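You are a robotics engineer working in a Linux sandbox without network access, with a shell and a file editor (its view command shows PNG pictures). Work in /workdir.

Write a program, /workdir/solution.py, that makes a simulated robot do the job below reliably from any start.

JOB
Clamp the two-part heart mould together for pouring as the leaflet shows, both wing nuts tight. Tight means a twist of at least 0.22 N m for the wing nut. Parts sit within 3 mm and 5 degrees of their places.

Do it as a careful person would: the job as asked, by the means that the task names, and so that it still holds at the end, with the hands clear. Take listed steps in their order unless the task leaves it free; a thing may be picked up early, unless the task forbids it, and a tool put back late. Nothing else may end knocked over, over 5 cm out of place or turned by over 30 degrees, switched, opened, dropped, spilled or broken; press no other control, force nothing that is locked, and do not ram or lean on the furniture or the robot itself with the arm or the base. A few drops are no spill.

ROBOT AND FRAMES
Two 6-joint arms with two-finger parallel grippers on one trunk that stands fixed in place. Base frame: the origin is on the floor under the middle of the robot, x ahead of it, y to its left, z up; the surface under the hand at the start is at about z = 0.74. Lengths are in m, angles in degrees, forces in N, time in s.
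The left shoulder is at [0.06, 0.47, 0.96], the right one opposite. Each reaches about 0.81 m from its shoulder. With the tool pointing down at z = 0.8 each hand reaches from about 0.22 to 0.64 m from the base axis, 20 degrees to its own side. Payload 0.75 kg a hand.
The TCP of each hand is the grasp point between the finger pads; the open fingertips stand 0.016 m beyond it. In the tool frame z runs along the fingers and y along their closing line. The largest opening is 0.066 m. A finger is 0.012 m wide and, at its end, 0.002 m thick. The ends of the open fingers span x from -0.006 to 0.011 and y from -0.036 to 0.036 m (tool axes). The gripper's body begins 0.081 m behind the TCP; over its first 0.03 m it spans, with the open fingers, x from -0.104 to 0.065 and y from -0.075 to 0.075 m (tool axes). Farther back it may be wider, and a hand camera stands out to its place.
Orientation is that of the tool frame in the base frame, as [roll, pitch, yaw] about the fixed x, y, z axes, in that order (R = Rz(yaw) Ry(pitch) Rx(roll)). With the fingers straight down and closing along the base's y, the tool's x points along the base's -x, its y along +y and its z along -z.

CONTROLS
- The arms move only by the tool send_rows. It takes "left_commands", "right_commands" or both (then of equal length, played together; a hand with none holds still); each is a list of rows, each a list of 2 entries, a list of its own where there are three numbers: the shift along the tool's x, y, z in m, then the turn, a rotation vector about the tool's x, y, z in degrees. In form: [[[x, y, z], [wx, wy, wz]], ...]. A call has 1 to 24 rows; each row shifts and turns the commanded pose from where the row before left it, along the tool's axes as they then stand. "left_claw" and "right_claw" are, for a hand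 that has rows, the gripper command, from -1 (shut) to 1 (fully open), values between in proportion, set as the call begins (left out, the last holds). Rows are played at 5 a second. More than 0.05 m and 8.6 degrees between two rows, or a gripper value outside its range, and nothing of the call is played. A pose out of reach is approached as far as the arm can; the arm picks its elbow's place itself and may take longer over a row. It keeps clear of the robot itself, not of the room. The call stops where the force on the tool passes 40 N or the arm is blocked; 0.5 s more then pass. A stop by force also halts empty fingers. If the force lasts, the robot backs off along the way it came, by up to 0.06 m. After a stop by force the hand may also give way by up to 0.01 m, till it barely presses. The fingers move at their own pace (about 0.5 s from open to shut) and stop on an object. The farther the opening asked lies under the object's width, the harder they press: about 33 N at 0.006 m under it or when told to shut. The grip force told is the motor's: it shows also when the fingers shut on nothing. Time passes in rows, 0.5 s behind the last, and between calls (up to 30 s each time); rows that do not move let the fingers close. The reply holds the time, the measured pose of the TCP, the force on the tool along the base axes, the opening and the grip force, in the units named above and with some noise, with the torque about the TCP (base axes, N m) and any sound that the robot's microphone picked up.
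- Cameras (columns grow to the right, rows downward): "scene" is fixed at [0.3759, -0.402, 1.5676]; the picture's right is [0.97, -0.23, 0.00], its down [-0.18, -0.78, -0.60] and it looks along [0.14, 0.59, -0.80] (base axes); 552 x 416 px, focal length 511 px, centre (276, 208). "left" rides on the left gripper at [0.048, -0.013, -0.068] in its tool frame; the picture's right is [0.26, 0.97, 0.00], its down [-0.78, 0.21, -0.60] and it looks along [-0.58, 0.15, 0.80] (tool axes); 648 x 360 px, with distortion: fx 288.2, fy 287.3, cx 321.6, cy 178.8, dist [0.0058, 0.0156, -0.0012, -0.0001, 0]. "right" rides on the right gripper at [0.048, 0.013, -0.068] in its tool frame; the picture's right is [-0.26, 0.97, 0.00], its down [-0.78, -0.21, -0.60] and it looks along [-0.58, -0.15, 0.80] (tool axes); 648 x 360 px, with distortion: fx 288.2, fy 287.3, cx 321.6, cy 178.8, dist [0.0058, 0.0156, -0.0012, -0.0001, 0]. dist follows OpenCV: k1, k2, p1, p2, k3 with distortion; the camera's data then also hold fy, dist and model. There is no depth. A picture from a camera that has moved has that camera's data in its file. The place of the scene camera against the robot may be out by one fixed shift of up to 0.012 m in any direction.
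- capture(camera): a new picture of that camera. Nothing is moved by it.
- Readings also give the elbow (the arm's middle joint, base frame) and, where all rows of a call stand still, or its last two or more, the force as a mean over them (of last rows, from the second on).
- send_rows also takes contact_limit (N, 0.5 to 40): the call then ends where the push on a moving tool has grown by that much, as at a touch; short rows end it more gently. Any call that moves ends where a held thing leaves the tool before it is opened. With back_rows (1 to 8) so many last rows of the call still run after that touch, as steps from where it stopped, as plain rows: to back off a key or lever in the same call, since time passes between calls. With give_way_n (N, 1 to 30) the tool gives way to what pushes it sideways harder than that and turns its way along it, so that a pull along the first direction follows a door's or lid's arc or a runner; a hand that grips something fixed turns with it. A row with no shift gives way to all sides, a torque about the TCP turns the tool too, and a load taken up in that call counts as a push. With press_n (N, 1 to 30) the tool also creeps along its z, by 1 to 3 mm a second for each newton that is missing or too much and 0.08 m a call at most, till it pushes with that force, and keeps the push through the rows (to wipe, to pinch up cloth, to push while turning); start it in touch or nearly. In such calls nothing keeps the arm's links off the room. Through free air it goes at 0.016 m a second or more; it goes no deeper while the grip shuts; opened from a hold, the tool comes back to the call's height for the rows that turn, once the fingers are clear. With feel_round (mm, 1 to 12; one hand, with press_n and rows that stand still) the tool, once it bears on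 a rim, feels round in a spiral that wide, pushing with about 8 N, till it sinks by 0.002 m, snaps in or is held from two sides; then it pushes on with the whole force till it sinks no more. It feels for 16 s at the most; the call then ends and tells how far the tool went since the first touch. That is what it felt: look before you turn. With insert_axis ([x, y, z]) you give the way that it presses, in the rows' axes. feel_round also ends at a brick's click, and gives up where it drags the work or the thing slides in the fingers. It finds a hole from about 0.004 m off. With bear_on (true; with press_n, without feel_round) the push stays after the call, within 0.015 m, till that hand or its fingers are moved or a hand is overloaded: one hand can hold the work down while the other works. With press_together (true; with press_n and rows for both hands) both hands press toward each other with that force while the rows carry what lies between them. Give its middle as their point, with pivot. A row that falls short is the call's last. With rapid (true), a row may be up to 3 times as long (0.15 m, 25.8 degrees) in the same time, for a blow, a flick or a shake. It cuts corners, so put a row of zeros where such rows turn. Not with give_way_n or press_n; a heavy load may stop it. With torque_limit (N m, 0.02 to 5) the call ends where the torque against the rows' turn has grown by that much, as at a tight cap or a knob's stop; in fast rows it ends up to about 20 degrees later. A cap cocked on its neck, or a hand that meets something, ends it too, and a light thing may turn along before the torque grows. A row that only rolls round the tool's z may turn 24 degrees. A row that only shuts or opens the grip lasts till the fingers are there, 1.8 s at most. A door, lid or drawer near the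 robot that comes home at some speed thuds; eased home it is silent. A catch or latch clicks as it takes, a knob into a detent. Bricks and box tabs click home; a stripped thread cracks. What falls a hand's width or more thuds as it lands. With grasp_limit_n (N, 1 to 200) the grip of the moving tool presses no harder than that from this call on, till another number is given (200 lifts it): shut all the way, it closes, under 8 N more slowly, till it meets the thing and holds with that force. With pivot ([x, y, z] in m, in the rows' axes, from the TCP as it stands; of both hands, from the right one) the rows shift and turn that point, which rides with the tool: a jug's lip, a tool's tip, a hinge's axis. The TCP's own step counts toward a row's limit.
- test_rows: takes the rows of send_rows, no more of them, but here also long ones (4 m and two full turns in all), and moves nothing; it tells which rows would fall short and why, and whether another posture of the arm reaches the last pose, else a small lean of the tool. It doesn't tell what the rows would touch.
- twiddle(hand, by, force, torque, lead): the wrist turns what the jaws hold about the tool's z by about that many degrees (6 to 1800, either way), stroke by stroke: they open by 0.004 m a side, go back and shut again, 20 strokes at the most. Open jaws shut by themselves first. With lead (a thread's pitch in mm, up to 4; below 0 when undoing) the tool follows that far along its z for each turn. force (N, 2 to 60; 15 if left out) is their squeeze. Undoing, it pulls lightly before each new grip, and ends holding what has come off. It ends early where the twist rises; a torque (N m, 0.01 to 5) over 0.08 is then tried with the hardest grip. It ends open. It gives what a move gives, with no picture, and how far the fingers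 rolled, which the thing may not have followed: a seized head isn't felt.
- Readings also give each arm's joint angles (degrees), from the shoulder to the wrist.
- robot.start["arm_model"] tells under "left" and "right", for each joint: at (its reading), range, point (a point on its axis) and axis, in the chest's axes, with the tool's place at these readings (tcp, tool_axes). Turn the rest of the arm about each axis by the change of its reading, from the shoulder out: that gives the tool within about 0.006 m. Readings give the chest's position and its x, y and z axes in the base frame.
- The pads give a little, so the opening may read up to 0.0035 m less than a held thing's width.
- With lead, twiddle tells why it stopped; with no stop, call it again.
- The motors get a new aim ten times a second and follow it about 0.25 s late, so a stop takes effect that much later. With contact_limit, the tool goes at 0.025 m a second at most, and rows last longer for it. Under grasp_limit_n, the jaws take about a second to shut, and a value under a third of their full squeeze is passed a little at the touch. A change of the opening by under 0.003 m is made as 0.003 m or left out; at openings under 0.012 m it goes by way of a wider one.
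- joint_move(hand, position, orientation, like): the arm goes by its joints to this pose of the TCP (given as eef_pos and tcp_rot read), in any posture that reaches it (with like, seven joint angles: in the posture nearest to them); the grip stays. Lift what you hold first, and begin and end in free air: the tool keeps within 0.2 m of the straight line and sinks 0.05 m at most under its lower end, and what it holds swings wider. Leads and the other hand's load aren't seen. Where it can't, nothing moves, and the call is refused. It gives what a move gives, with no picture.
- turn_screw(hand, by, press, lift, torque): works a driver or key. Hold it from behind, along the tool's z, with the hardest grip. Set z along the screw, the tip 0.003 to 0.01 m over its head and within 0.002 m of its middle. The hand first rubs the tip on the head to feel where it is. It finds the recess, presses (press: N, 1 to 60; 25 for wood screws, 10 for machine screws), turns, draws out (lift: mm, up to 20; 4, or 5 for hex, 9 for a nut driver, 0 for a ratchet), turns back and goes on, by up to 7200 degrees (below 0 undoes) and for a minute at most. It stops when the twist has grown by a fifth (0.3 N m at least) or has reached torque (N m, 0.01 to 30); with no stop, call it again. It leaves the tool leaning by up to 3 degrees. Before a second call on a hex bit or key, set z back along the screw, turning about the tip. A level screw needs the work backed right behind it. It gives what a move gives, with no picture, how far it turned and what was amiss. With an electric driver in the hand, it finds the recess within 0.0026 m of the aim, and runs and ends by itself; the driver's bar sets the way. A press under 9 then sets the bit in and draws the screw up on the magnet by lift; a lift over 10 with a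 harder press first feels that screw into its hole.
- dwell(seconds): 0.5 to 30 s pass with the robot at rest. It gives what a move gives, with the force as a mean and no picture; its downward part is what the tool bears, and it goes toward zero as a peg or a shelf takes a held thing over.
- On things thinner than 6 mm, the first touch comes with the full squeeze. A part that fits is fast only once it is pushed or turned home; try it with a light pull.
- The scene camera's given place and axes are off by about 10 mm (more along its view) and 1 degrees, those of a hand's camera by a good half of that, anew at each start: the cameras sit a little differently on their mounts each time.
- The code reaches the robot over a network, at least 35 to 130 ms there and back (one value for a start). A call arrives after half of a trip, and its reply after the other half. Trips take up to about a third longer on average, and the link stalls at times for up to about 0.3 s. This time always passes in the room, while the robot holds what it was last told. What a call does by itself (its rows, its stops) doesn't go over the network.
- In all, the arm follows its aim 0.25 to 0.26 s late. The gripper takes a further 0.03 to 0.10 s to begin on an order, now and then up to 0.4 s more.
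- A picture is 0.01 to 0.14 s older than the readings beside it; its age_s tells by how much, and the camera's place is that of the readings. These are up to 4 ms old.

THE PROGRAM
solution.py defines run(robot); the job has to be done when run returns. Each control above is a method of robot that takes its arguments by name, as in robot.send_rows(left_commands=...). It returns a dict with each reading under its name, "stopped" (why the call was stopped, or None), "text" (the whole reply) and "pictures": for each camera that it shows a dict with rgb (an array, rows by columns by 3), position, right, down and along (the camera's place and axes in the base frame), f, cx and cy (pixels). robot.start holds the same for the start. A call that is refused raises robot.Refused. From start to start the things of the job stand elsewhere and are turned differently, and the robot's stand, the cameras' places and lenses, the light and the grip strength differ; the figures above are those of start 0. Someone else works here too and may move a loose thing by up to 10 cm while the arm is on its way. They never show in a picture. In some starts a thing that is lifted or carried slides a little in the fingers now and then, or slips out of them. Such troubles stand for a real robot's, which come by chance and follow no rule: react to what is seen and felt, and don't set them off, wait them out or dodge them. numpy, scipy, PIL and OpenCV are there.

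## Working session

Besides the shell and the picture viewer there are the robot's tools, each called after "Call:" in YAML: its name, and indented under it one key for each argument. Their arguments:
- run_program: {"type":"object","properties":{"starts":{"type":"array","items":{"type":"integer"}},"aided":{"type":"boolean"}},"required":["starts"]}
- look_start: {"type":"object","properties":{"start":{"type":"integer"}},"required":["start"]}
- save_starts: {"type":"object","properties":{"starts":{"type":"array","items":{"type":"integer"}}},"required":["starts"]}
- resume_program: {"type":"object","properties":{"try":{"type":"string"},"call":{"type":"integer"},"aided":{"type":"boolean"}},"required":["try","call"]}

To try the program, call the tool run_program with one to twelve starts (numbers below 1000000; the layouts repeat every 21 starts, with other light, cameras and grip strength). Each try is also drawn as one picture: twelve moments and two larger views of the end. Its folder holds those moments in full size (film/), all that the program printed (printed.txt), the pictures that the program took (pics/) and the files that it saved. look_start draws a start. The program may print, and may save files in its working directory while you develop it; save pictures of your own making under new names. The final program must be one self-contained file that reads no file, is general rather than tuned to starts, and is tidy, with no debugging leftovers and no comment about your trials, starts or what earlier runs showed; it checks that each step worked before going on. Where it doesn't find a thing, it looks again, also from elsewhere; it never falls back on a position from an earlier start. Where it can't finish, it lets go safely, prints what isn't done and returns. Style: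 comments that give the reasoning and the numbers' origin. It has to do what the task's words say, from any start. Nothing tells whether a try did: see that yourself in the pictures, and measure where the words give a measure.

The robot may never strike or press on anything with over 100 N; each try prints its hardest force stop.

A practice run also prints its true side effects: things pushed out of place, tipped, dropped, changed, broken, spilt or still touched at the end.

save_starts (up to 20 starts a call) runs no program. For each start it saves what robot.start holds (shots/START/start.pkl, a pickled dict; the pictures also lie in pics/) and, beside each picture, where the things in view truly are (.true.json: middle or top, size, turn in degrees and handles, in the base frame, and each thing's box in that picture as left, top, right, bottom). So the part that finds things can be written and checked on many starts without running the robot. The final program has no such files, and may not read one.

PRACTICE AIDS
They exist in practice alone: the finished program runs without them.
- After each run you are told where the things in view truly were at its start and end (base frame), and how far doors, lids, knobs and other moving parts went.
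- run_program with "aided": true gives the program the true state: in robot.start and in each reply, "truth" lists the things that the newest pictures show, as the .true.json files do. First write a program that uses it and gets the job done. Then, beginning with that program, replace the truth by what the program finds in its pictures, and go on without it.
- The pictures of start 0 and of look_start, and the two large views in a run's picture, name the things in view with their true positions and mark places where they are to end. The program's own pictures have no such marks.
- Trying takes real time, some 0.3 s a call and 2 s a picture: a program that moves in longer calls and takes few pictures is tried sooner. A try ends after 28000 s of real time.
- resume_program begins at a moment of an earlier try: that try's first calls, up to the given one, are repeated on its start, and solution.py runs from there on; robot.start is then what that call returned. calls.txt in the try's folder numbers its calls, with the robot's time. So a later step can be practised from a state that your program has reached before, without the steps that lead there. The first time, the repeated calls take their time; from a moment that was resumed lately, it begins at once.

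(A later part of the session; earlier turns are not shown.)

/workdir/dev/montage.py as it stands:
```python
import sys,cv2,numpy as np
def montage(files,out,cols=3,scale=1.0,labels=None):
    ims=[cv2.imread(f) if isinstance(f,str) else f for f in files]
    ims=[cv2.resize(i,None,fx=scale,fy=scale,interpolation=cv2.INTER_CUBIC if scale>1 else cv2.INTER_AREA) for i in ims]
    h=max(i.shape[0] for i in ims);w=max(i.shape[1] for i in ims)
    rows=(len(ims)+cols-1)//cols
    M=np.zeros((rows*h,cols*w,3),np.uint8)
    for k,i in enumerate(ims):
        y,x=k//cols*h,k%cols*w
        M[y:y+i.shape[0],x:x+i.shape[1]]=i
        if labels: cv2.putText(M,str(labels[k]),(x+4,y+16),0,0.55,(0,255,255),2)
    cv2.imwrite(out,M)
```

```bash
cd /workdir; ls -la . dev runs | head -100
```

```text
.:
total 44
drwxr-xr-x  8 agent agent 4096 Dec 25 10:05 .
drwxr-xr-x 22 root  root  4096 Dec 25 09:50 ..
drwxr-xr-x  2 agent agent 4096 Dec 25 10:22 dev
drwxr-xr-x  2 agent agent 4096 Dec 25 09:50 pics
drwxr-xr-x 13 agent agent 4096 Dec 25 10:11 runs
drwxr-xr-x 23 agent agent 4096 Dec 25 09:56 shots
-rw-r--r--  1 agent agent 5655 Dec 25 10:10 solution.py
drwxr-xr-x  3 agent agent 4096 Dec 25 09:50 start0
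drwxr-xr-x  2 agent agent 4096 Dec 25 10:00 view

dev:
total 368
drwxr-xr-x 2 agent agent   4096 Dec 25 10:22 .
drwxr-xr-x 8 agent agent   4096 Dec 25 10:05 ..
-rw-r--r-- 1 agent agent   1262 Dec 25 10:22 G.pkl
-rw-r--r-- 1 agent agent 259565 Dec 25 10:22 ba.pkl
-rw-r--r-- 1 agent agent   3626 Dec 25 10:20 ba.py
-rw-r--r-- 1 agent agent   2964 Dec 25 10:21 ba2.py
-rw-r--r-- 1 agent agent    298 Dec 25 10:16 data.py
-rw-r--r-- 1 agent agent   2262 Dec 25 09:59 explib.py
-rw-r--r-- 1 agent agent   3668 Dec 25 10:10 explib2.py
-rw-r--r-- 1 agent agent   3757 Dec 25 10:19 fing.pkl
-rw-r--r-- 1 agent agent   1019 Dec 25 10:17 fing.py
-rw-r--r-- 1 agent agent   4562 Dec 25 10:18 fing2.py
-rw-r--r-- 1 agent agent   1028 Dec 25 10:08 kin.py
-rw-r--r-- 1 agent agent  39418 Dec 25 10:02 layouts.json
-rw-r--r-- 1 agent agent    619 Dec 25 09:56 montage.py
-rw-r--r-- 1 agent agent    958 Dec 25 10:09 plot.py
-rw-r--r-- 1 agent agent   2731 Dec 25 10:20 shapes.py
-rw-r--r-- 1 agent agent   6676 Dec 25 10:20 vis0.py

runs:
total 52
drwxr-xr-x 13 agent agent 4096 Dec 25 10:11 .
drwxr-xr-x  8 agent agent 4096 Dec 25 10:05 ..
drwxr-xr-x  3 agent agent 4096 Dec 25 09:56 003_start13
drwxr-xr-x  4 agent agent 4096 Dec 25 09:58 004_start13
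drwxr-xr-x  4 agent agent 4096 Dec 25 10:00 005_start13
drwxr-xr-x  4 agent agent 4096 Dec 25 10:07 006_start6
drwxr-xr-x  4 agent agent 4096 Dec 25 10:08 006_start9
drwxr-xr-x  4 agent agent 4096 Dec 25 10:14 007_start0
drwxr-xr-x  4 agent agent 4096 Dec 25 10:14 007_start1
drwxr-xr-x  4 agent agent 4096 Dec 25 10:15 007_start10
drwxr-xr-x  4 agent agent 4096 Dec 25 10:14 007_start5
drwxr-xr-x  4 agent agent 4096 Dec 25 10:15 007_start6
drwxr-xr-x  4 agent agent 4096 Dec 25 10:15 007_start9
```

```bash
cd /workdir/dev; cat kin.py; cat explib2.py; cat vis0.py
```

```text
import numpy as np
from scipy.spatial.transform import Rotation as Rot
UP=np.hypot(.3,.06);KN=np.arctan2(.06,.3);FO=.3;HAND=.1998
SH={'left':np.array([.06,.47,.96]),'right':np.array([.06,-.47,.96])}
def Rz(a): c,s=np.cos(a),np.sin(a);return np.array([[c,-s,0],[s,c,0],[0,0,1.]])
def Ry(a): c,s=np.cos(a),np.sin(a);return np.array([[c,0,s],[0,1.,0],[-s,0,c]])
def fk(h,q):
    R1=Rz(q[0]);R3=R1@Ry(q[1]+q[2])
    W=SH[h]+R1@Ry(q[1]+KN)[:,2]*UP+R3[:,2]*FO
    R=R3@Rz(q[3])@Ry(q[4])@Rz(q[5])
    return W+R[:,2]*HAND,R
def ik(h,p,R):
    W=p-R[:,2]*HAND-SH[h];d=np.linalg.norm(W)
    a1=np.arctan2(W[1],W[0]);el=np.arctan2(np.hypot(W[0],W[1]),W[2])
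    b=np.arccos(np.clip((UP**2+d*d-FO**2)/(2*UP*d),-1,1));c=np.arccos(np.clip((FO**2+d*d-UP**2)/(2*FO*d),-1,1))
    a2=el-b-KN;a3=el+c-a2
    M=(Rz(a1)@Ry(a2+a3)).T@R
    return np.array([a1,a2,a3,np.arctan2(M[1,2],M[0,2]),np.arccos(M[2,2]),np.arctan2(M[2,1],-M[2,0])])
def pose(r,h): return np.array(r[h+'_eef_pos']),Rot.from_euler('xyz',r[h+'_tcp_rot'],degrees=True).as_matrix()
import numpy as np, pickle, time, os, cv2
from scipy.spatial.transform import Rotation as Rot
UP=np.hypot(.3,.06);KN=np.arctan2(.06,.3);FO=.3;HAND=.1998
SH={'left':np.array([.06,.47,.96]),'right':np.array([.06,-.47,.96])}
def Rz(a): c,s=np.cos(a),np.sin(a);return np.array([[c,-s,0],[s,c,0],[0,0,1.]])
def Ry(a): c,s=np.cos(a),np.sin(a);return np.array([[c,0,s],[0,1.,0],[-s,0,c]])
def fk(h,q):
    R1=Rz(q[0]);R3=R1@Ry(q[1]+q[2])
    W=SH[h]+R1@Ry(q[1]+KN)[:,2]*UP+R3[:,2]*FO
    R=R3@Rz(q[3])@Ry(q[4])@Rz(q[5])
    return W+R[:,2]*HAND,R
def ik(h,p,R):
    W=p-R[:,2]*HAND-SH[h];d=np.linalg.norm(W)
    a1=np.arctan2(W[1],W[0]);el=np.arctan2(np.hypot(W[0],W[1]),W[2])
    b=np.arccos(np.clip((UP**2+d*d-FO**2)/(2*UP*d),-1,1));c=np.arccos(np.clip((FO**2+d*d-UP**2)/(2*FO*d),-1,1))
    a2=el-b-KN;a3=el+c-a2
    M=(Rz(a1)@Ry(a2+a3)).T@R
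    return np.array([a1,a2,a3,np.arctan2(M[1,2],M[0,2]),np.arccos(M[2,2]),np.arctan2(M[2,1],-M[2,0])])
def pose(r,h): return np.array(r[h+'_eef_pos']),Rot.from_euler('xyz',r[h+'_tcp_rot'],degrees=True).as_matrix()
LOG=[]
Z=[[0,0,0],[0,0,0]]
def down(yaw=0,pitch=0,roll=0):
    return Rz(np.radians(yaw))@Ry(-np.radians(pitch))@Rot.from_euler('x',roll,degrees=True).as_matrix()@np.diag([-1.,1,-1])
def reach(h,p,R): return np.linalg.norm(p-R[:,2]*HAND-SH[h])
class X:
    def __init__(s,robot):
        s.r=robot; s.last=robot.start; s.cmd={}; s.out=open('out.txt','w')
        s.note(robot.start,'start')
    def note(s,rep,tag):
        s.last={**s.last,**rep}
        pics={c:{**p,'rgb':cv2.imencode('.png',p['rgb'])[1]} for c,p in (rep.get('pictures') or {}).items()}
        LOG.append((tag,{**s.last,'pictures':pics,'cmd':dict(s.cmd)}))
    def say(s,*a): print(*a,file=s.out,flush=True)
    def call(s,name,tag='',**k):
        rep=getattr(s.r,name)(**k); s.note(rep,tag or name); r=s.last
        h='left' if ('left_commands' in k or k.get('hand')=='left' or k.get('camera')=='left') else 'right'
        s.say(f"{len(LOG)-1} {name} {tag} t={r['t']} {h} pos={r[h+'_eef_pos']} rot={r[h+'_tcp_rot']} F={r[h+'_contact_force']} T={r[h+'_ft_torque']} w={r[h+'_grip_width']} gf={r[h+'_grip_force']} stop={r['stopped']}")
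        return rep
    def jm(s,h,p,R,tag=''):
        s.cmd[h]=(np.array(p,float),R)
        return s.call('joint_move',tag,hand=h,position=list(map(float,p)),orientation=Rot.from_matrix(R).as_euler('xyz',degrees=True).tolist())
    def path(s,h,p0,R0,p,R,step=0.035):
        q0,q1=ik(h,p0,R0),ik(h,p,R)
        ang=np.degrees(max(np.linalg.norm(Rot.from_matrix(R0.T@R).as_rotvec()),abs(q1[5]-q0[5]-(q1[0]-q0[0]))))
        n=int(max(1,np.ceil(np.linalg.norm(p-p0)/step),np.ceil(ang/7)))
        while True:
            rows=[];pp,RR=p0,R0
            for i in range(1,n+1):
                t=i/n;z=R0[:,2]*(1-t)+R[:,2]*t;z/=np.linalg.norm(z)
                x=np.cross([0,1.,0],z);x/=np.linalg.norm(x);Rt=np.c_[x,np.cross(z,x),z];pt=p0+(p-p0)*t
                q=ik(h,pt,Rt);q[5]=q0[5]*(1-t)+q1[5]*t;pt,Rt=fk(h,q)
                rows.append([(RR.T@(pt-pp)).tolist(),np.degrees(Rot.from_matrix(RR.T@Rt).as_rotvec()).tolist()]);pp,RR=pt,Rt
            if max(np.linalg.norm(r[1]) for r in rows)<8.5 and max(np.linalg.norm(r[0]) for r in rows)<.049: return rows,(pp,RR)
            n+=1
    def mv(s,h,way,tag='',hold=0,**k):
        rows=[];c=s.cmd[h]
        for p,R in way:
            r,c=s.path(h,*c,np.array(p,float),R);rows+=r
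        rows+=[Z]*hold;s.cmd[h]=c
        for i in range(0,len(rows),24): rep=s.call('send_rows',tag,**{h+'_commands':rows[i:i+24]},**k)
        return rep
    def cap(s,c,tag=''): return s.call('capture',tag,camera=c)
    def save(s): pickle.dump(LOG,open('log.pkl','wb'))
import numpy as np, cv2
from scipy.spatial import ConvexHull
from scipy.spatial.transform import Rotation as Rot
OTHER,TEAL,GREY,PINK,BLUE,WARM,DARK=range(7)
def frame(p=(0,0,0),R=None):
    T=np.eye(4);T[:3,3]=p
    if R is not None:T[:3,:3]=R
    return T
def inv(T): return frame(-T[:3,:3].T@T[:3,3],T[:3,:3].T)
def apply(T,P): return P@T[:3,:3].T+T[:3,3]
def twist(v): return frame(v[:3],Rot.from_rotvec(v[3:]).as_matrix())
def untwist(T): return np.r_[T[:3,3],Rot.from_matrix(T[:3,:3]).as_rotvec()]
def flat(x,y,yaw,z=.74): return frame((x,y,z),Rot.from_euler('z',yaw).as_matrix())
class Picture:
    def __init__(s,d):
        s.rgb=d['rgb'].astype(np.float32);s.h,s.w=s.rgb.shape[:2]
        s.f=np.array([d['f'],d.get('fy',d['f'])]);s.c=np.array([d['cx'],d['cy']]);s.dist=np.array(d.get('dist',np.zeros(5)),float)
        s.given=frame(d['position'],Rot.from_matrix(np.c_[d['right'],d['down'],d['along']]).as_matrix())
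        s.smooth=cv2.GaussianBlur(s.rgb,(0,0),.6)
        I=cv2.GaussianBlur(s.rgb,(0,0),.8)+4
        a=np.log(I[...,0]/I[...,1]);b=np.log(I[...,2]/I[...,1]);v=I.max(2)
        m=(a<-.2)&(b<.12)&(b>-.25)&(v>55)
        ta,tb,tv=(np.median(a[m]),np.median(b[m]),np.median(v[m])) if m.mean()>.03 else (-.38,0,140)
        a=a-ta-.33;b=b-tb;s.a,s.b,s.v=a,b,v/tv
        L=np.zeros(a.shape,np.uint8)
        L[(a<-.17)&(b>-.25)]=TEAL
        L[(a>=-.17)&(a<.15)&(np.abs(b)<.18)]=GREY
        L[(a<-.2)&(b>.11)]=BLUE
        L[(a>=.15)&(b>-.25*a)]=PINK
        L[(a>0)&(b<-.18)&(b<-.5*a)]=WARM
        L[(s.v<.55)&(np.hypot(a,b)<.25)]=DARK
        s.label=L
    def project(s,P):
        z=np.maximum(P[...,2],1e-3);x,y=P[...,0]/z,P[...,1]/z
        r=np.minimum(x*x+y*y,3.);k1,k2,p1,p2,k3=s.dist;g=1+r*(k1+r*(k2+r*k3))
        return np.stack([x*g+2*p1*x*y+p2*(r+2*x*x),y*g+p1*(r+2*y*y)+2*p2*x*y],-1)*s.f+s.c
    def rays(s,uv):
        K=np.array([[s.f[0],0,s.c[0]],[0,s.f[1],s.c[1]],[0,0,1]])
        x=cv2.undistortPoints(np.asarray(uv,float).reshape(-1,1,2),K,s.dist).reshape(-1,2)
        return np.c_[x,np.ones(len(x))]
    def inside(s,uv,m=3): return (uv[...,0]>m)&(uv[...,0]<s.w-1-m)&(uv[...,1]>m)&(uv[...,1]<s.h-1-m)
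    def sample(s,im,uv,mode=cv2.INTER_LINEAR):
        uv=uv.astype(np.float32);return cv2.remap(im,uv[...,0],uv[...,1],mode,borderMode=cv2.BORDER_REPLICATE)
    def edges(s,uv,n,reach,own,kind):
        """offset along n of the best edge, and its strength"""
        t=np.arange(-round(reach*2)-6,round(reach*2)+7)*.5
        G=uv[:,None]+t[None,:,None]*n[:,None];side=np.c_[-n[:,1],n[:,0]][:,None]
        prof=sum(s.sample(s.smooth,G+k*side) for k in (-1,0,1))/3
        lab=s.sample(s.label,G,cv2.INTER_NEAREST)
        g=prof[:,6:-4]-prof[:,4:-6]
        mag=np.linalg.norm(g,axis=2);li,lo=lab[:,:-10],lab[:,10:];drop=-g.sum(2)
        own=own[:,None];kind=kind[:,None]
        ok=np.select([kind==0,kind==1,kind==2,kind==3],[(li==own)&(lo!=own)&((lo!=DARK)|(own==DARK)),(li==own)&(drop>0),(li==own)&(lo==own),drop<0],True)
        ok&=s.inside(G[:,5:-5],2)
        c=mag[:,1:-1];peak=(c>=mag[:,:-2])&(c>mag[:,2:])&ok[:,1:-1];tt=t[6:-6]
        sc=np.where(peak,np.minimum(c,60+.2*c)*np.exp(-.7*(tt/reach)**2),0);k=sc.argmax(1);i=np.arange(len(k))
        l,m,r=mag[i,k],mag[i,k+1],mag[i,k+2]
        return tt[k]+.25*(l-r)/np.minimum(l-2*m+r,-1e-6),np.where(sc[i,k]>0,m,0)
SIL,HOLE,CREASE,LIGHT,ANY=range(5)
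def ring(r,z,c=(0,0),n=40):
    a=np.arange(n)*2*np.pi/n;return np.c_[c[0]+r*np.cos(a),c[1]+r*np.sin(a),np.full(n,z)]
def rrect(l,w,r,z,n=5):
    P=[]
    for k,(sx,sy) in enumerate([(1,1),(-1,1),(-1,-1),(1,-1)]):
        a=(k+np.linspace(0,1,n))*np.pi/2;P.append(np.c_[sx*(l/2-r)+r*np.cos(a),sy*(w/2-r)+r*np.sin(a),np.full(n,z)])
    return np.vstack(P)
def planes(V): return np.unique(np.round(ConvexHull(V).equations,7),axis=0)
def blocked(eq,P,eye,slack=.0004):
    d=eye-P;L=np.linalg.norm(d,axis=1,keepdims=True);den=(d/L)@eq[:,:3].T;num=-(P@eq[:,:3].T+eq[:,3]+slack)
    den=np.where(np.abs(den)<1e-9,1e-9,den);t=num/den
    return np.maximum(np.where(den<0,t,0).max(1),0)<np.minimum(np.where(den>0,t,9).min(1),L[:,0])
def outline(V,Tco):
    """index pairs of the silhouette edges of a convex piece, material on the left in the picture"""
    C=apply(Tco,V);x=(C[:,:2]/np.maximum(C[:,2:],1e-3)).astype(np.float32)
    k=cv2.convexHull(x,returnPoints=False).ravel();return k,np.roll(k,-1)
class Model:
    def __init__(s): s.V=np.zeros((0,3));s.pieces=[];s.curves=[]
    def _add(s,V): k=np.arange(len(V))+len(s.V);s.V=np.vstack([s.V,V]);return k
    def solid(s,V,own=None,kind=SIL,eq=True): s.pieces.append((s._add(V),own,kind,planes(V) if eq else None));return s
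    def curve(s,V,own,kind,closed=True): s.curves.append((s._add(V),own,kind,closed));return s
    def samples(s,pic,Tco,step=4.):
        """points on the visible edges: vertex pairs and shares, with the side the material is on"""
        eye=inv(Tco)[:3,3];A,B,own,kind,piece=[],[],[],[],[]
        def put(a,b,o,k,j): A.append(a);B.append(b);own.append(np.full(len(a),o));kind.append(np.full(len(a),k));piece.append(np.full(len(a),j))
        for j,(ix,o,k,eq) in enumerate(s.pieces):
            if o is None: continue
            a,b=outline(s.V[ix],Tco)
            if k==HOLE: a,b=b,a
            put(ix[a],ix[b],o,k,j)
        for ix,o,k,closed in s.curves:
            a,b=(ix,np.roll(ix,-1)) if closed else (ix[:-1],ix[1:])
            if k==CREASE:
                t=s.V[b]-s.V[a];e=eye-s.V[a];out=np.c_[t[:,1],-t[:,0],0*t[:,0]]
                keep=(out*e).sum(1)>.12*np.linalg.norm(out,axis=1)*np.linalg.norm(e,axis=1);a,b=a[keep],b[keep]
            if k!=HOLE: a,b=b,a
            put(a,b,o,k,-1)
        A,B,own,kind,piece=map(np.concatenate,(A,B,own,kind,piece))
        C=apply(Tco,s.V);U=pic.project(C);L=np.minimum(np.linalg.norm(U[A]-U[B],axis=1),900)*(np.minimum(C[A,2],C[B,2])>.015)
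        L=L*np.where(kind==HOLE,1.5,1);cum=np.cumsum(L);at=np.arange(step/2,cum[-1],step);i=np.searchsorted(cum,at);t=1-(cum[i]-at)/L[i]
        t=t*C[A[i],2]/(t*C[A[i],2]+(1-t)*C[B[i],2])
        P=s.V[A[i]]+t[:,None]*(s.V[B[i]]-s.V[A[i]]);uv=pic.project(apply(Tco,P));keep=pic.inside(uv)
        for j,(ix,o,k,eq) in enumerate(s.pieces):
            if keep.any(): keep[keep]=~blocked(eq,P[keep],eye)|(piece[i][keep]==j)
        i,t,P,uv=i[keep],t[keep],P[keep],uv[keep]
        d=pic.project(apply(Tco,P+.001*(s.V[B[i]]-s.V[A[i]])))-uv;d/=np.linalg.norm(d,axis=1,keepdims=True)
        return dict(a=A[i],b=B[i],t=t,P=P,uv=uv,n=np.c_[d[:,1],-d[:,0]],own=own[i],kind=kind[i])
def box(l,w,r,z0,z1): return np.vstack([rrect(l,w,r,z0),rrect(l,w,r,z1)])
def lathe(prof,c=(0,0),n=40): return np.vstack([ring(r,z,c,n) for r,z in prof])
```

```bash
cd /workdir/dev; cat shapes.py; cat fing.py; cat fing2.py; cat data.py
```

```text
from vis0 import *
G0=dict(
 base=dict(l=194,w=90,t=8,s=78,r=4,h=69,ch=1,fx=59.6,fy=28.6,fw=3.5,fh=5,ft=1.5,fe=35),
 pink=dict(l=118,w=56,h=20,r=2.5,s=28,hr=3.2,hz=14),
 blue=dict(l=118,w=56,h=18,r=2.5,s=28,hr=3.4,cr=6),
 bar=dict(l=188,w=44,h=8,r=5,s=78,hr=4.5,cr=6),
 block=dict(l=150,w=50,h=20,r=4,p1=-45,p2=-5,cx=48,cr=6,pr=3,pt=42,ch=1),
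 funnel=dict(r=24,h=50,ri=22,z1=42))
def build(n,g,eq=True):
    m=Model();g=type('G',(),{k:v/1000 for k,v in g.items()})
    if n=='base':
        m.solid(box(g.l,g.w,.0003,0,g.t),None,eq=eq).curve(rrect(g.l,g.w,.0003,g.t),GREY,SIL)
        for s in (-1,1):
            m.solid(lathe([(g.r,g.t),(g.r,g.h-g.ch),(g.r-g.ch,g.h)],(s*g.s,0)),GREY,ANY,eq)
            prof=[(0,0),(g.fw,0),(g.fw,g.fh),(g.fw-g.ft,g.fh),(0,g.fh*.4)]
            m.solid(np.array([(s*(g.fx+u),y*(g.fy+g.fw),g.t+z) for u,z in prof for y in (-1,1)]),GREY,HOLE,eq)
            for y in (-1,1): m.solid(np.array([(s*x,y*(g.fy+u),g.t+z) for u,z in prof for x in (g.fe,g.fx+g.fw)]),GREY,HOLE,eq)
    elif n=='funnel':
        m.solid(lathe([(g.r,g.h),(g.r,g.z1),(.005,.015)]),WARM,SIL,eq).curve(ring(g.ri,g.h),WARM,HOLE)
    else:
        c={'pink':PINK,'blue':BLUE}.get(n,WARM)
        if n=='pink':
            m.solid(box(g.l,g.w,g.r,0,g.h),c,SIL,False);m.pieces[0]=m.pieces[0][:3]+(planes(box(g.l,g.w,g.r,0,.005)),)
        else: m.solid(box(g.l,g.w,g.r,0,g.h),c,SIL,eq)
        m.curve(rrect(g.l,g.w,g.r,g.h),c,CREASE)
        if n=='block':
            m.curve(ring(g.cr,g.h,(g.cx,0)),c,HOLE)
            for x in (g.p1,g.p2): m.solid(lathe([(g.pr,g.h-.005),(g.pr,g.pt-g.ch),(g.pr-g.ch,g.pt)],(x,0)),WARM,ANY,eq)
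        else:
            for s in (-1,1): m.curve(ring(g.hr,g.hz if n=='pink' else g.h,(s*g.s,0)),c,HOLE)
            if n!='pink': m.curve(ring(g.cr,g.h),c,HOLE)
    return m
def finger_solids(w):
    out=[]
    for s in (-1,1):
        V=np.array([(7,-1,17),(-5,-1,17),(7,3,17),(-5,3,17),(-26,4,-40),(-26,22,-40),(16,21,-25),(19,3,-30),(-30,5,-55),(20,5,-55),(20,30,-50)])/1000.
        K=np.array([(18,3,-28),(18,30,-28),(28,3,-36),(28,32,-36),(36,3,-46),(36,32,-46),(10,3,-60),(10,32,-60)])/1000.
        for W in (V,K): out.append(planes(W*[1,s,1]+[0,s*w/2,0]))
    return out
def draw(pic,S,d=None,q=None,im=None,sc=1.5):
    if im is None: im=cv2.resize(pic.rgb[...,::-1].astype(np.uint8),None,fx=sc,fy=sc,interpolation=cv2.INTER_CUBIC)
    for i,(u,n) in enumerate(zip(S['uv'],S['n'])):
        c=(0,255,255) if d is None else (255,0,255) if q[i]==0 else (0,255,0) if abs(d[i])<.6 else (0,0,255)
        f=lambda u:tuple(np.round(((u+.5)*sc-.5)*8).astype(int))
        cv2.circle(im,f(u),8,c,-1,cv2.LINE_AA,3)
        if d is None: cv2.line(im,f(u),f(u+3*n),c,1,cv2.LINE_AA,3)
    return im
import sys;sys.path.insert(0,'/workdir/dev')
from vis0 import *;from data import *;from kin import pose
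from scipy.optimize import least_squares
np.set_printoptions(precision=4,suppress=True,linewidth=200)
def mount(h):
    s=1 if h=='right' else -1
    R=np.c_[[-.256*s,.9666,0],[-.7757,-.2053*s,-.5969],[-.577,-.1528*s,.8024]]
    return frame((.0477,.0125*s,-.0672),Rot.from_matrix(R).as_matrix())
if __name__=='__main__':
  for run in ('007_start5','007_start6'):
    L=load(run)
    for h in ('left','right'):
        M=[untwist(inv(mount(h))@inv(frame(*pose(r,h)))@Picture(r['pictures'][h]).given) for t,r in L[1:] if h in r['pictures']]
        print(run,h,np.mean(M,0)*1000,np.std(M,0)*1000)
  # back-project finger corners
  p=Picture(load('007_start5')[0][1]['pictures']['right']);M=mount('right')
  for y,pts in ((-.033,[(228,131),(239,154),(200,360),(100,232),(215,177)]),(.033,[(427,80),(427,109),(582,360),(595,117),(454,121)])):
    d=p.rays(pts)@M[:3,:3].T;print((M[:3,3]+d*((y-M[1,3])/d[:,1:2]))*1000)
from fing import *
from montage import *
def lines(g,w):
    """3D segments (a,b,inner point) of both fingers"""
    xf,xb,xb2,xo,yo,yt,zt=g[:7];out=[]
    for s in (-1,1):
        F=np.array([xf,s*w/2,zt]);B=np.array([xb,s*w/2,zt]);B2=np.array([xb2,s*(w/2+g[7]),-.04])
        O1=np.array([xf,s*(w/2+yt),zt]);O2=np.array([xo,s*(w/2+yo),-.025]);mid=(F+B+B2+O2)/4
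        out+=[(F,B,mid,6),(B,B2,mid,24),(O1,O2,mid,24)]
    return out
p=Picture(load('007_start5')[0][1]['pictures']['right'])
obs={.066:[[(228,131),(239,154),(200,360),(150,172)],[(427,80),(427,109),(582,360),(648,76)]],.0499:[[(250.7,126.7),(260,152),(228,360),(175,170)],[(401,86),(402,114),(531,360),(648,91)]],.0169:[[(296,113),(304,140),(296,360),(175,200)],[(349,100),(352,127),(438,360),(508,121)]]}
def dl(a,b,m): t=b-a;t=t/np.linalg.norm(t,axis=-1,keepdims=True);d=m-a;return t[...,0]*d[...,1]-t[...,1]*d[...,0]
def res(v):
    T=inv(mount('right')@twist(v[:6]));r=list(v[3:6]/.003)+list(v[:3]/.005);g=v[6:]
    for w,o in obs.items():
        Ls=lines(g,w)
        for k in (0,1):
            pr=lambda P:p.project(apply(T,P))
            r+=list(pr(Ls[3*k][0])-o[k][0])+list(pr(Ls[3*k][1])-o[k][1])+[dl(pr(Ls[3*k+1][0]),pr(Ls[3*k+1][1]),np.array(o[k][2])),dl(pr(Ls[3*k+2][0]),pr(Ls[3*k+2][1]),np.array(o[k][3]))]
    return np.r_[r,(g[6]-.016)/1e-4,(g[5]-.002)/.001,g[7]/1e-4,(g[0]+g[1])/.01]
s=least_squares(res,np.r_[np.zeros(6),.006,-.006,-.012,.015,.02,.002,.016,0],x_scale=.001);print(s.x*1000,np.abs(s.fun).max())
g=s.x[6:]
def samples(g,w,T,pic):
    A,B,P,I=[],[],[],[]
    for j,(a,b,mid,n) in enumerate(lines(g,w)):
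        t=np.linspace(.2,.8,n) if n<10 else np.linspace(.03,.95 if w>.03 or j%3==1 else .5,n)**1.0
        P.append(a+t[:,None]*(b-a));A.append(np.tile((b-a)*.01,(n,1)));I.append(np.tile(mid,(n,1)))
    P,A,I=map(np.vstack,(P,A,I));uv=pic.project(apply(T,P));t=pic.project(apply(T,P+A))-uv;t/=np.linalg.norm(t,axis=1,keepdims=True)
    n=np.c_[-t[:,1],t[:,0]];n*=np.sign(((uv-pic.project(apply(T,I)))*n).sum(1))[:,None]
    return uv,n
groups={}
for st in range(21):
    s0=pickle.load(open(f'/workdir/shots/{st}/start.pkl','rb'))
    for h in ('left','right'): groups[st,h]=[(Picture(s0['pictures'][h]),.066)]
for st in (0,1,5,6,9,10):
    L=load(f'007_start{st}')
    for h in ('left','right'):
        groups[st,h]+=[(Picture(r['pictures'][h]),r[h+'_grip_width']) for t,r in L if h in r['pictures'] and t=='claw' and r[h+'_grip_width']>.01]
        groups[st,h]+=[(Picture(r['pictures'][h]),r[h+'_grip_width']) for t,r in L[20:] if h in r['pictures'] and t!='claw'][:2]
E={}
grid=np.array(np.meshgrid(*[np.arange(-.012,.0121,.0012)]*3)).reshape(3,-1).T
for (st,h),G in groups.items():
    pic,w=G[-1];T=inv(mount(h));uv,n=samples(g,w,T,pic)
    P=np.vstack([a+np.linspace(.1,.8,6)[:,None]*(b-a) for a,b,m,k in lines(g,w)]);N=np.repeat(n[np.cumsum([0,6,24,24,6,24])+3],6,0)
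    U=pic.project(apply(T,P)[None]-grid[:,None]);lum=np.log(cv2.GaussianBlur(pic.rgb.mean(2),(0,0),2)+10)
    sc=(np.clip(pic.sample(lum,U+3*N)-pic.sample(lum,U-3*N),-.3,.5)*pic.inside(U)).sum(1)
    E[st,h]=np.r_[grid[sc.argmax()],0,0,0]
keys=list(groups)
for reach in (5,3,2,1.5):
    M={}
    for k in keys:
        M[k]=[]
        for pic,w in groups[k]:
            uv,n=samples(g,w,inv(mount(k[1])@twist(E[k])),pic)
            d,q=pic.edges(uv,n,reach,np.full(len(uv),DARK),np.full(len(uv),LIGHT));M[k].append((uv+d[:,None]*n,n,q>20))
    def rk(k,e,g):
        r=[]
        for (pic,w),(m,n,ok) in zip(groups[k],M[k]):
            uv,_=samples(g,w,inv(mount(k[1])@twist(e)),pic);r.append((((uv-m)*n).sum(1))[ok])
        r=np.concatenate(r);r=r/np.sqrt(1+np.abs(r)/.3)/.4
        return np.r_[r,e[:3]/.004,e[3:]/.007]
    for it in range(4):
        n=len(keys)*6+8;H=np.zeros((n,n));b=np.zeros(n);tot=[]
        for i,k in enumerate(keys):
            v=np.r_[E[k],g];r0=rk(k,v[:6],v[6:]);J=np.array([(rk(k,(v+d)[:6],(v+d)[6:])-r0)/1e-6 for d in np.eye(14)*1e-6]).T
            ix=np.r_[i*6:i*6+6,n-8:n];H[np.ix_(ix,ix)]+=J.T@J;b[ix]+=J.T@r0;tot.append(np.median(np.abs(r0))*.4)
        H[-2,-2]+=1e12;b[-2]+=1e12*(g[6]-.016)
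        d=-np.linalg.solve(H,b);g=g+d[-8:]
        for i,k in enumerate(keys):E[k]=E[k]+d[i*6:i*6+6]
    print(reach,g*1000,np.median(tot),max(tot))
A=np.array([E[k] for k in keys]);A[:,:3]*=1000;A[:,3:]*=57.3
print('left',A[0::2].mean(0),A[0::2].std(0));print('right',A[1::2].mean(0),A[1::2].std(0))
print(np.linalg.norm(A[:,:3],axis=1).round(1));print(np.linalg.norm(A[:,3:],axis=1).round(2))
pickle.dump((g,E),open('/workdir/dev/fing.pkl','wb'))
import pickle,cv2,numpy as np
from scipy.spatial.transform import Rotation as Rot
def load(run):
    L=pickle.load(open(f'/workdir/runs/{run}/log.pkl','rb'))
    for tag,r in L:
        for p in r['pictures'].values():
            if p['rgb'].ndim<3: p['rgb']=cv2.imdecode(p['rgb'],1)
    return L
```

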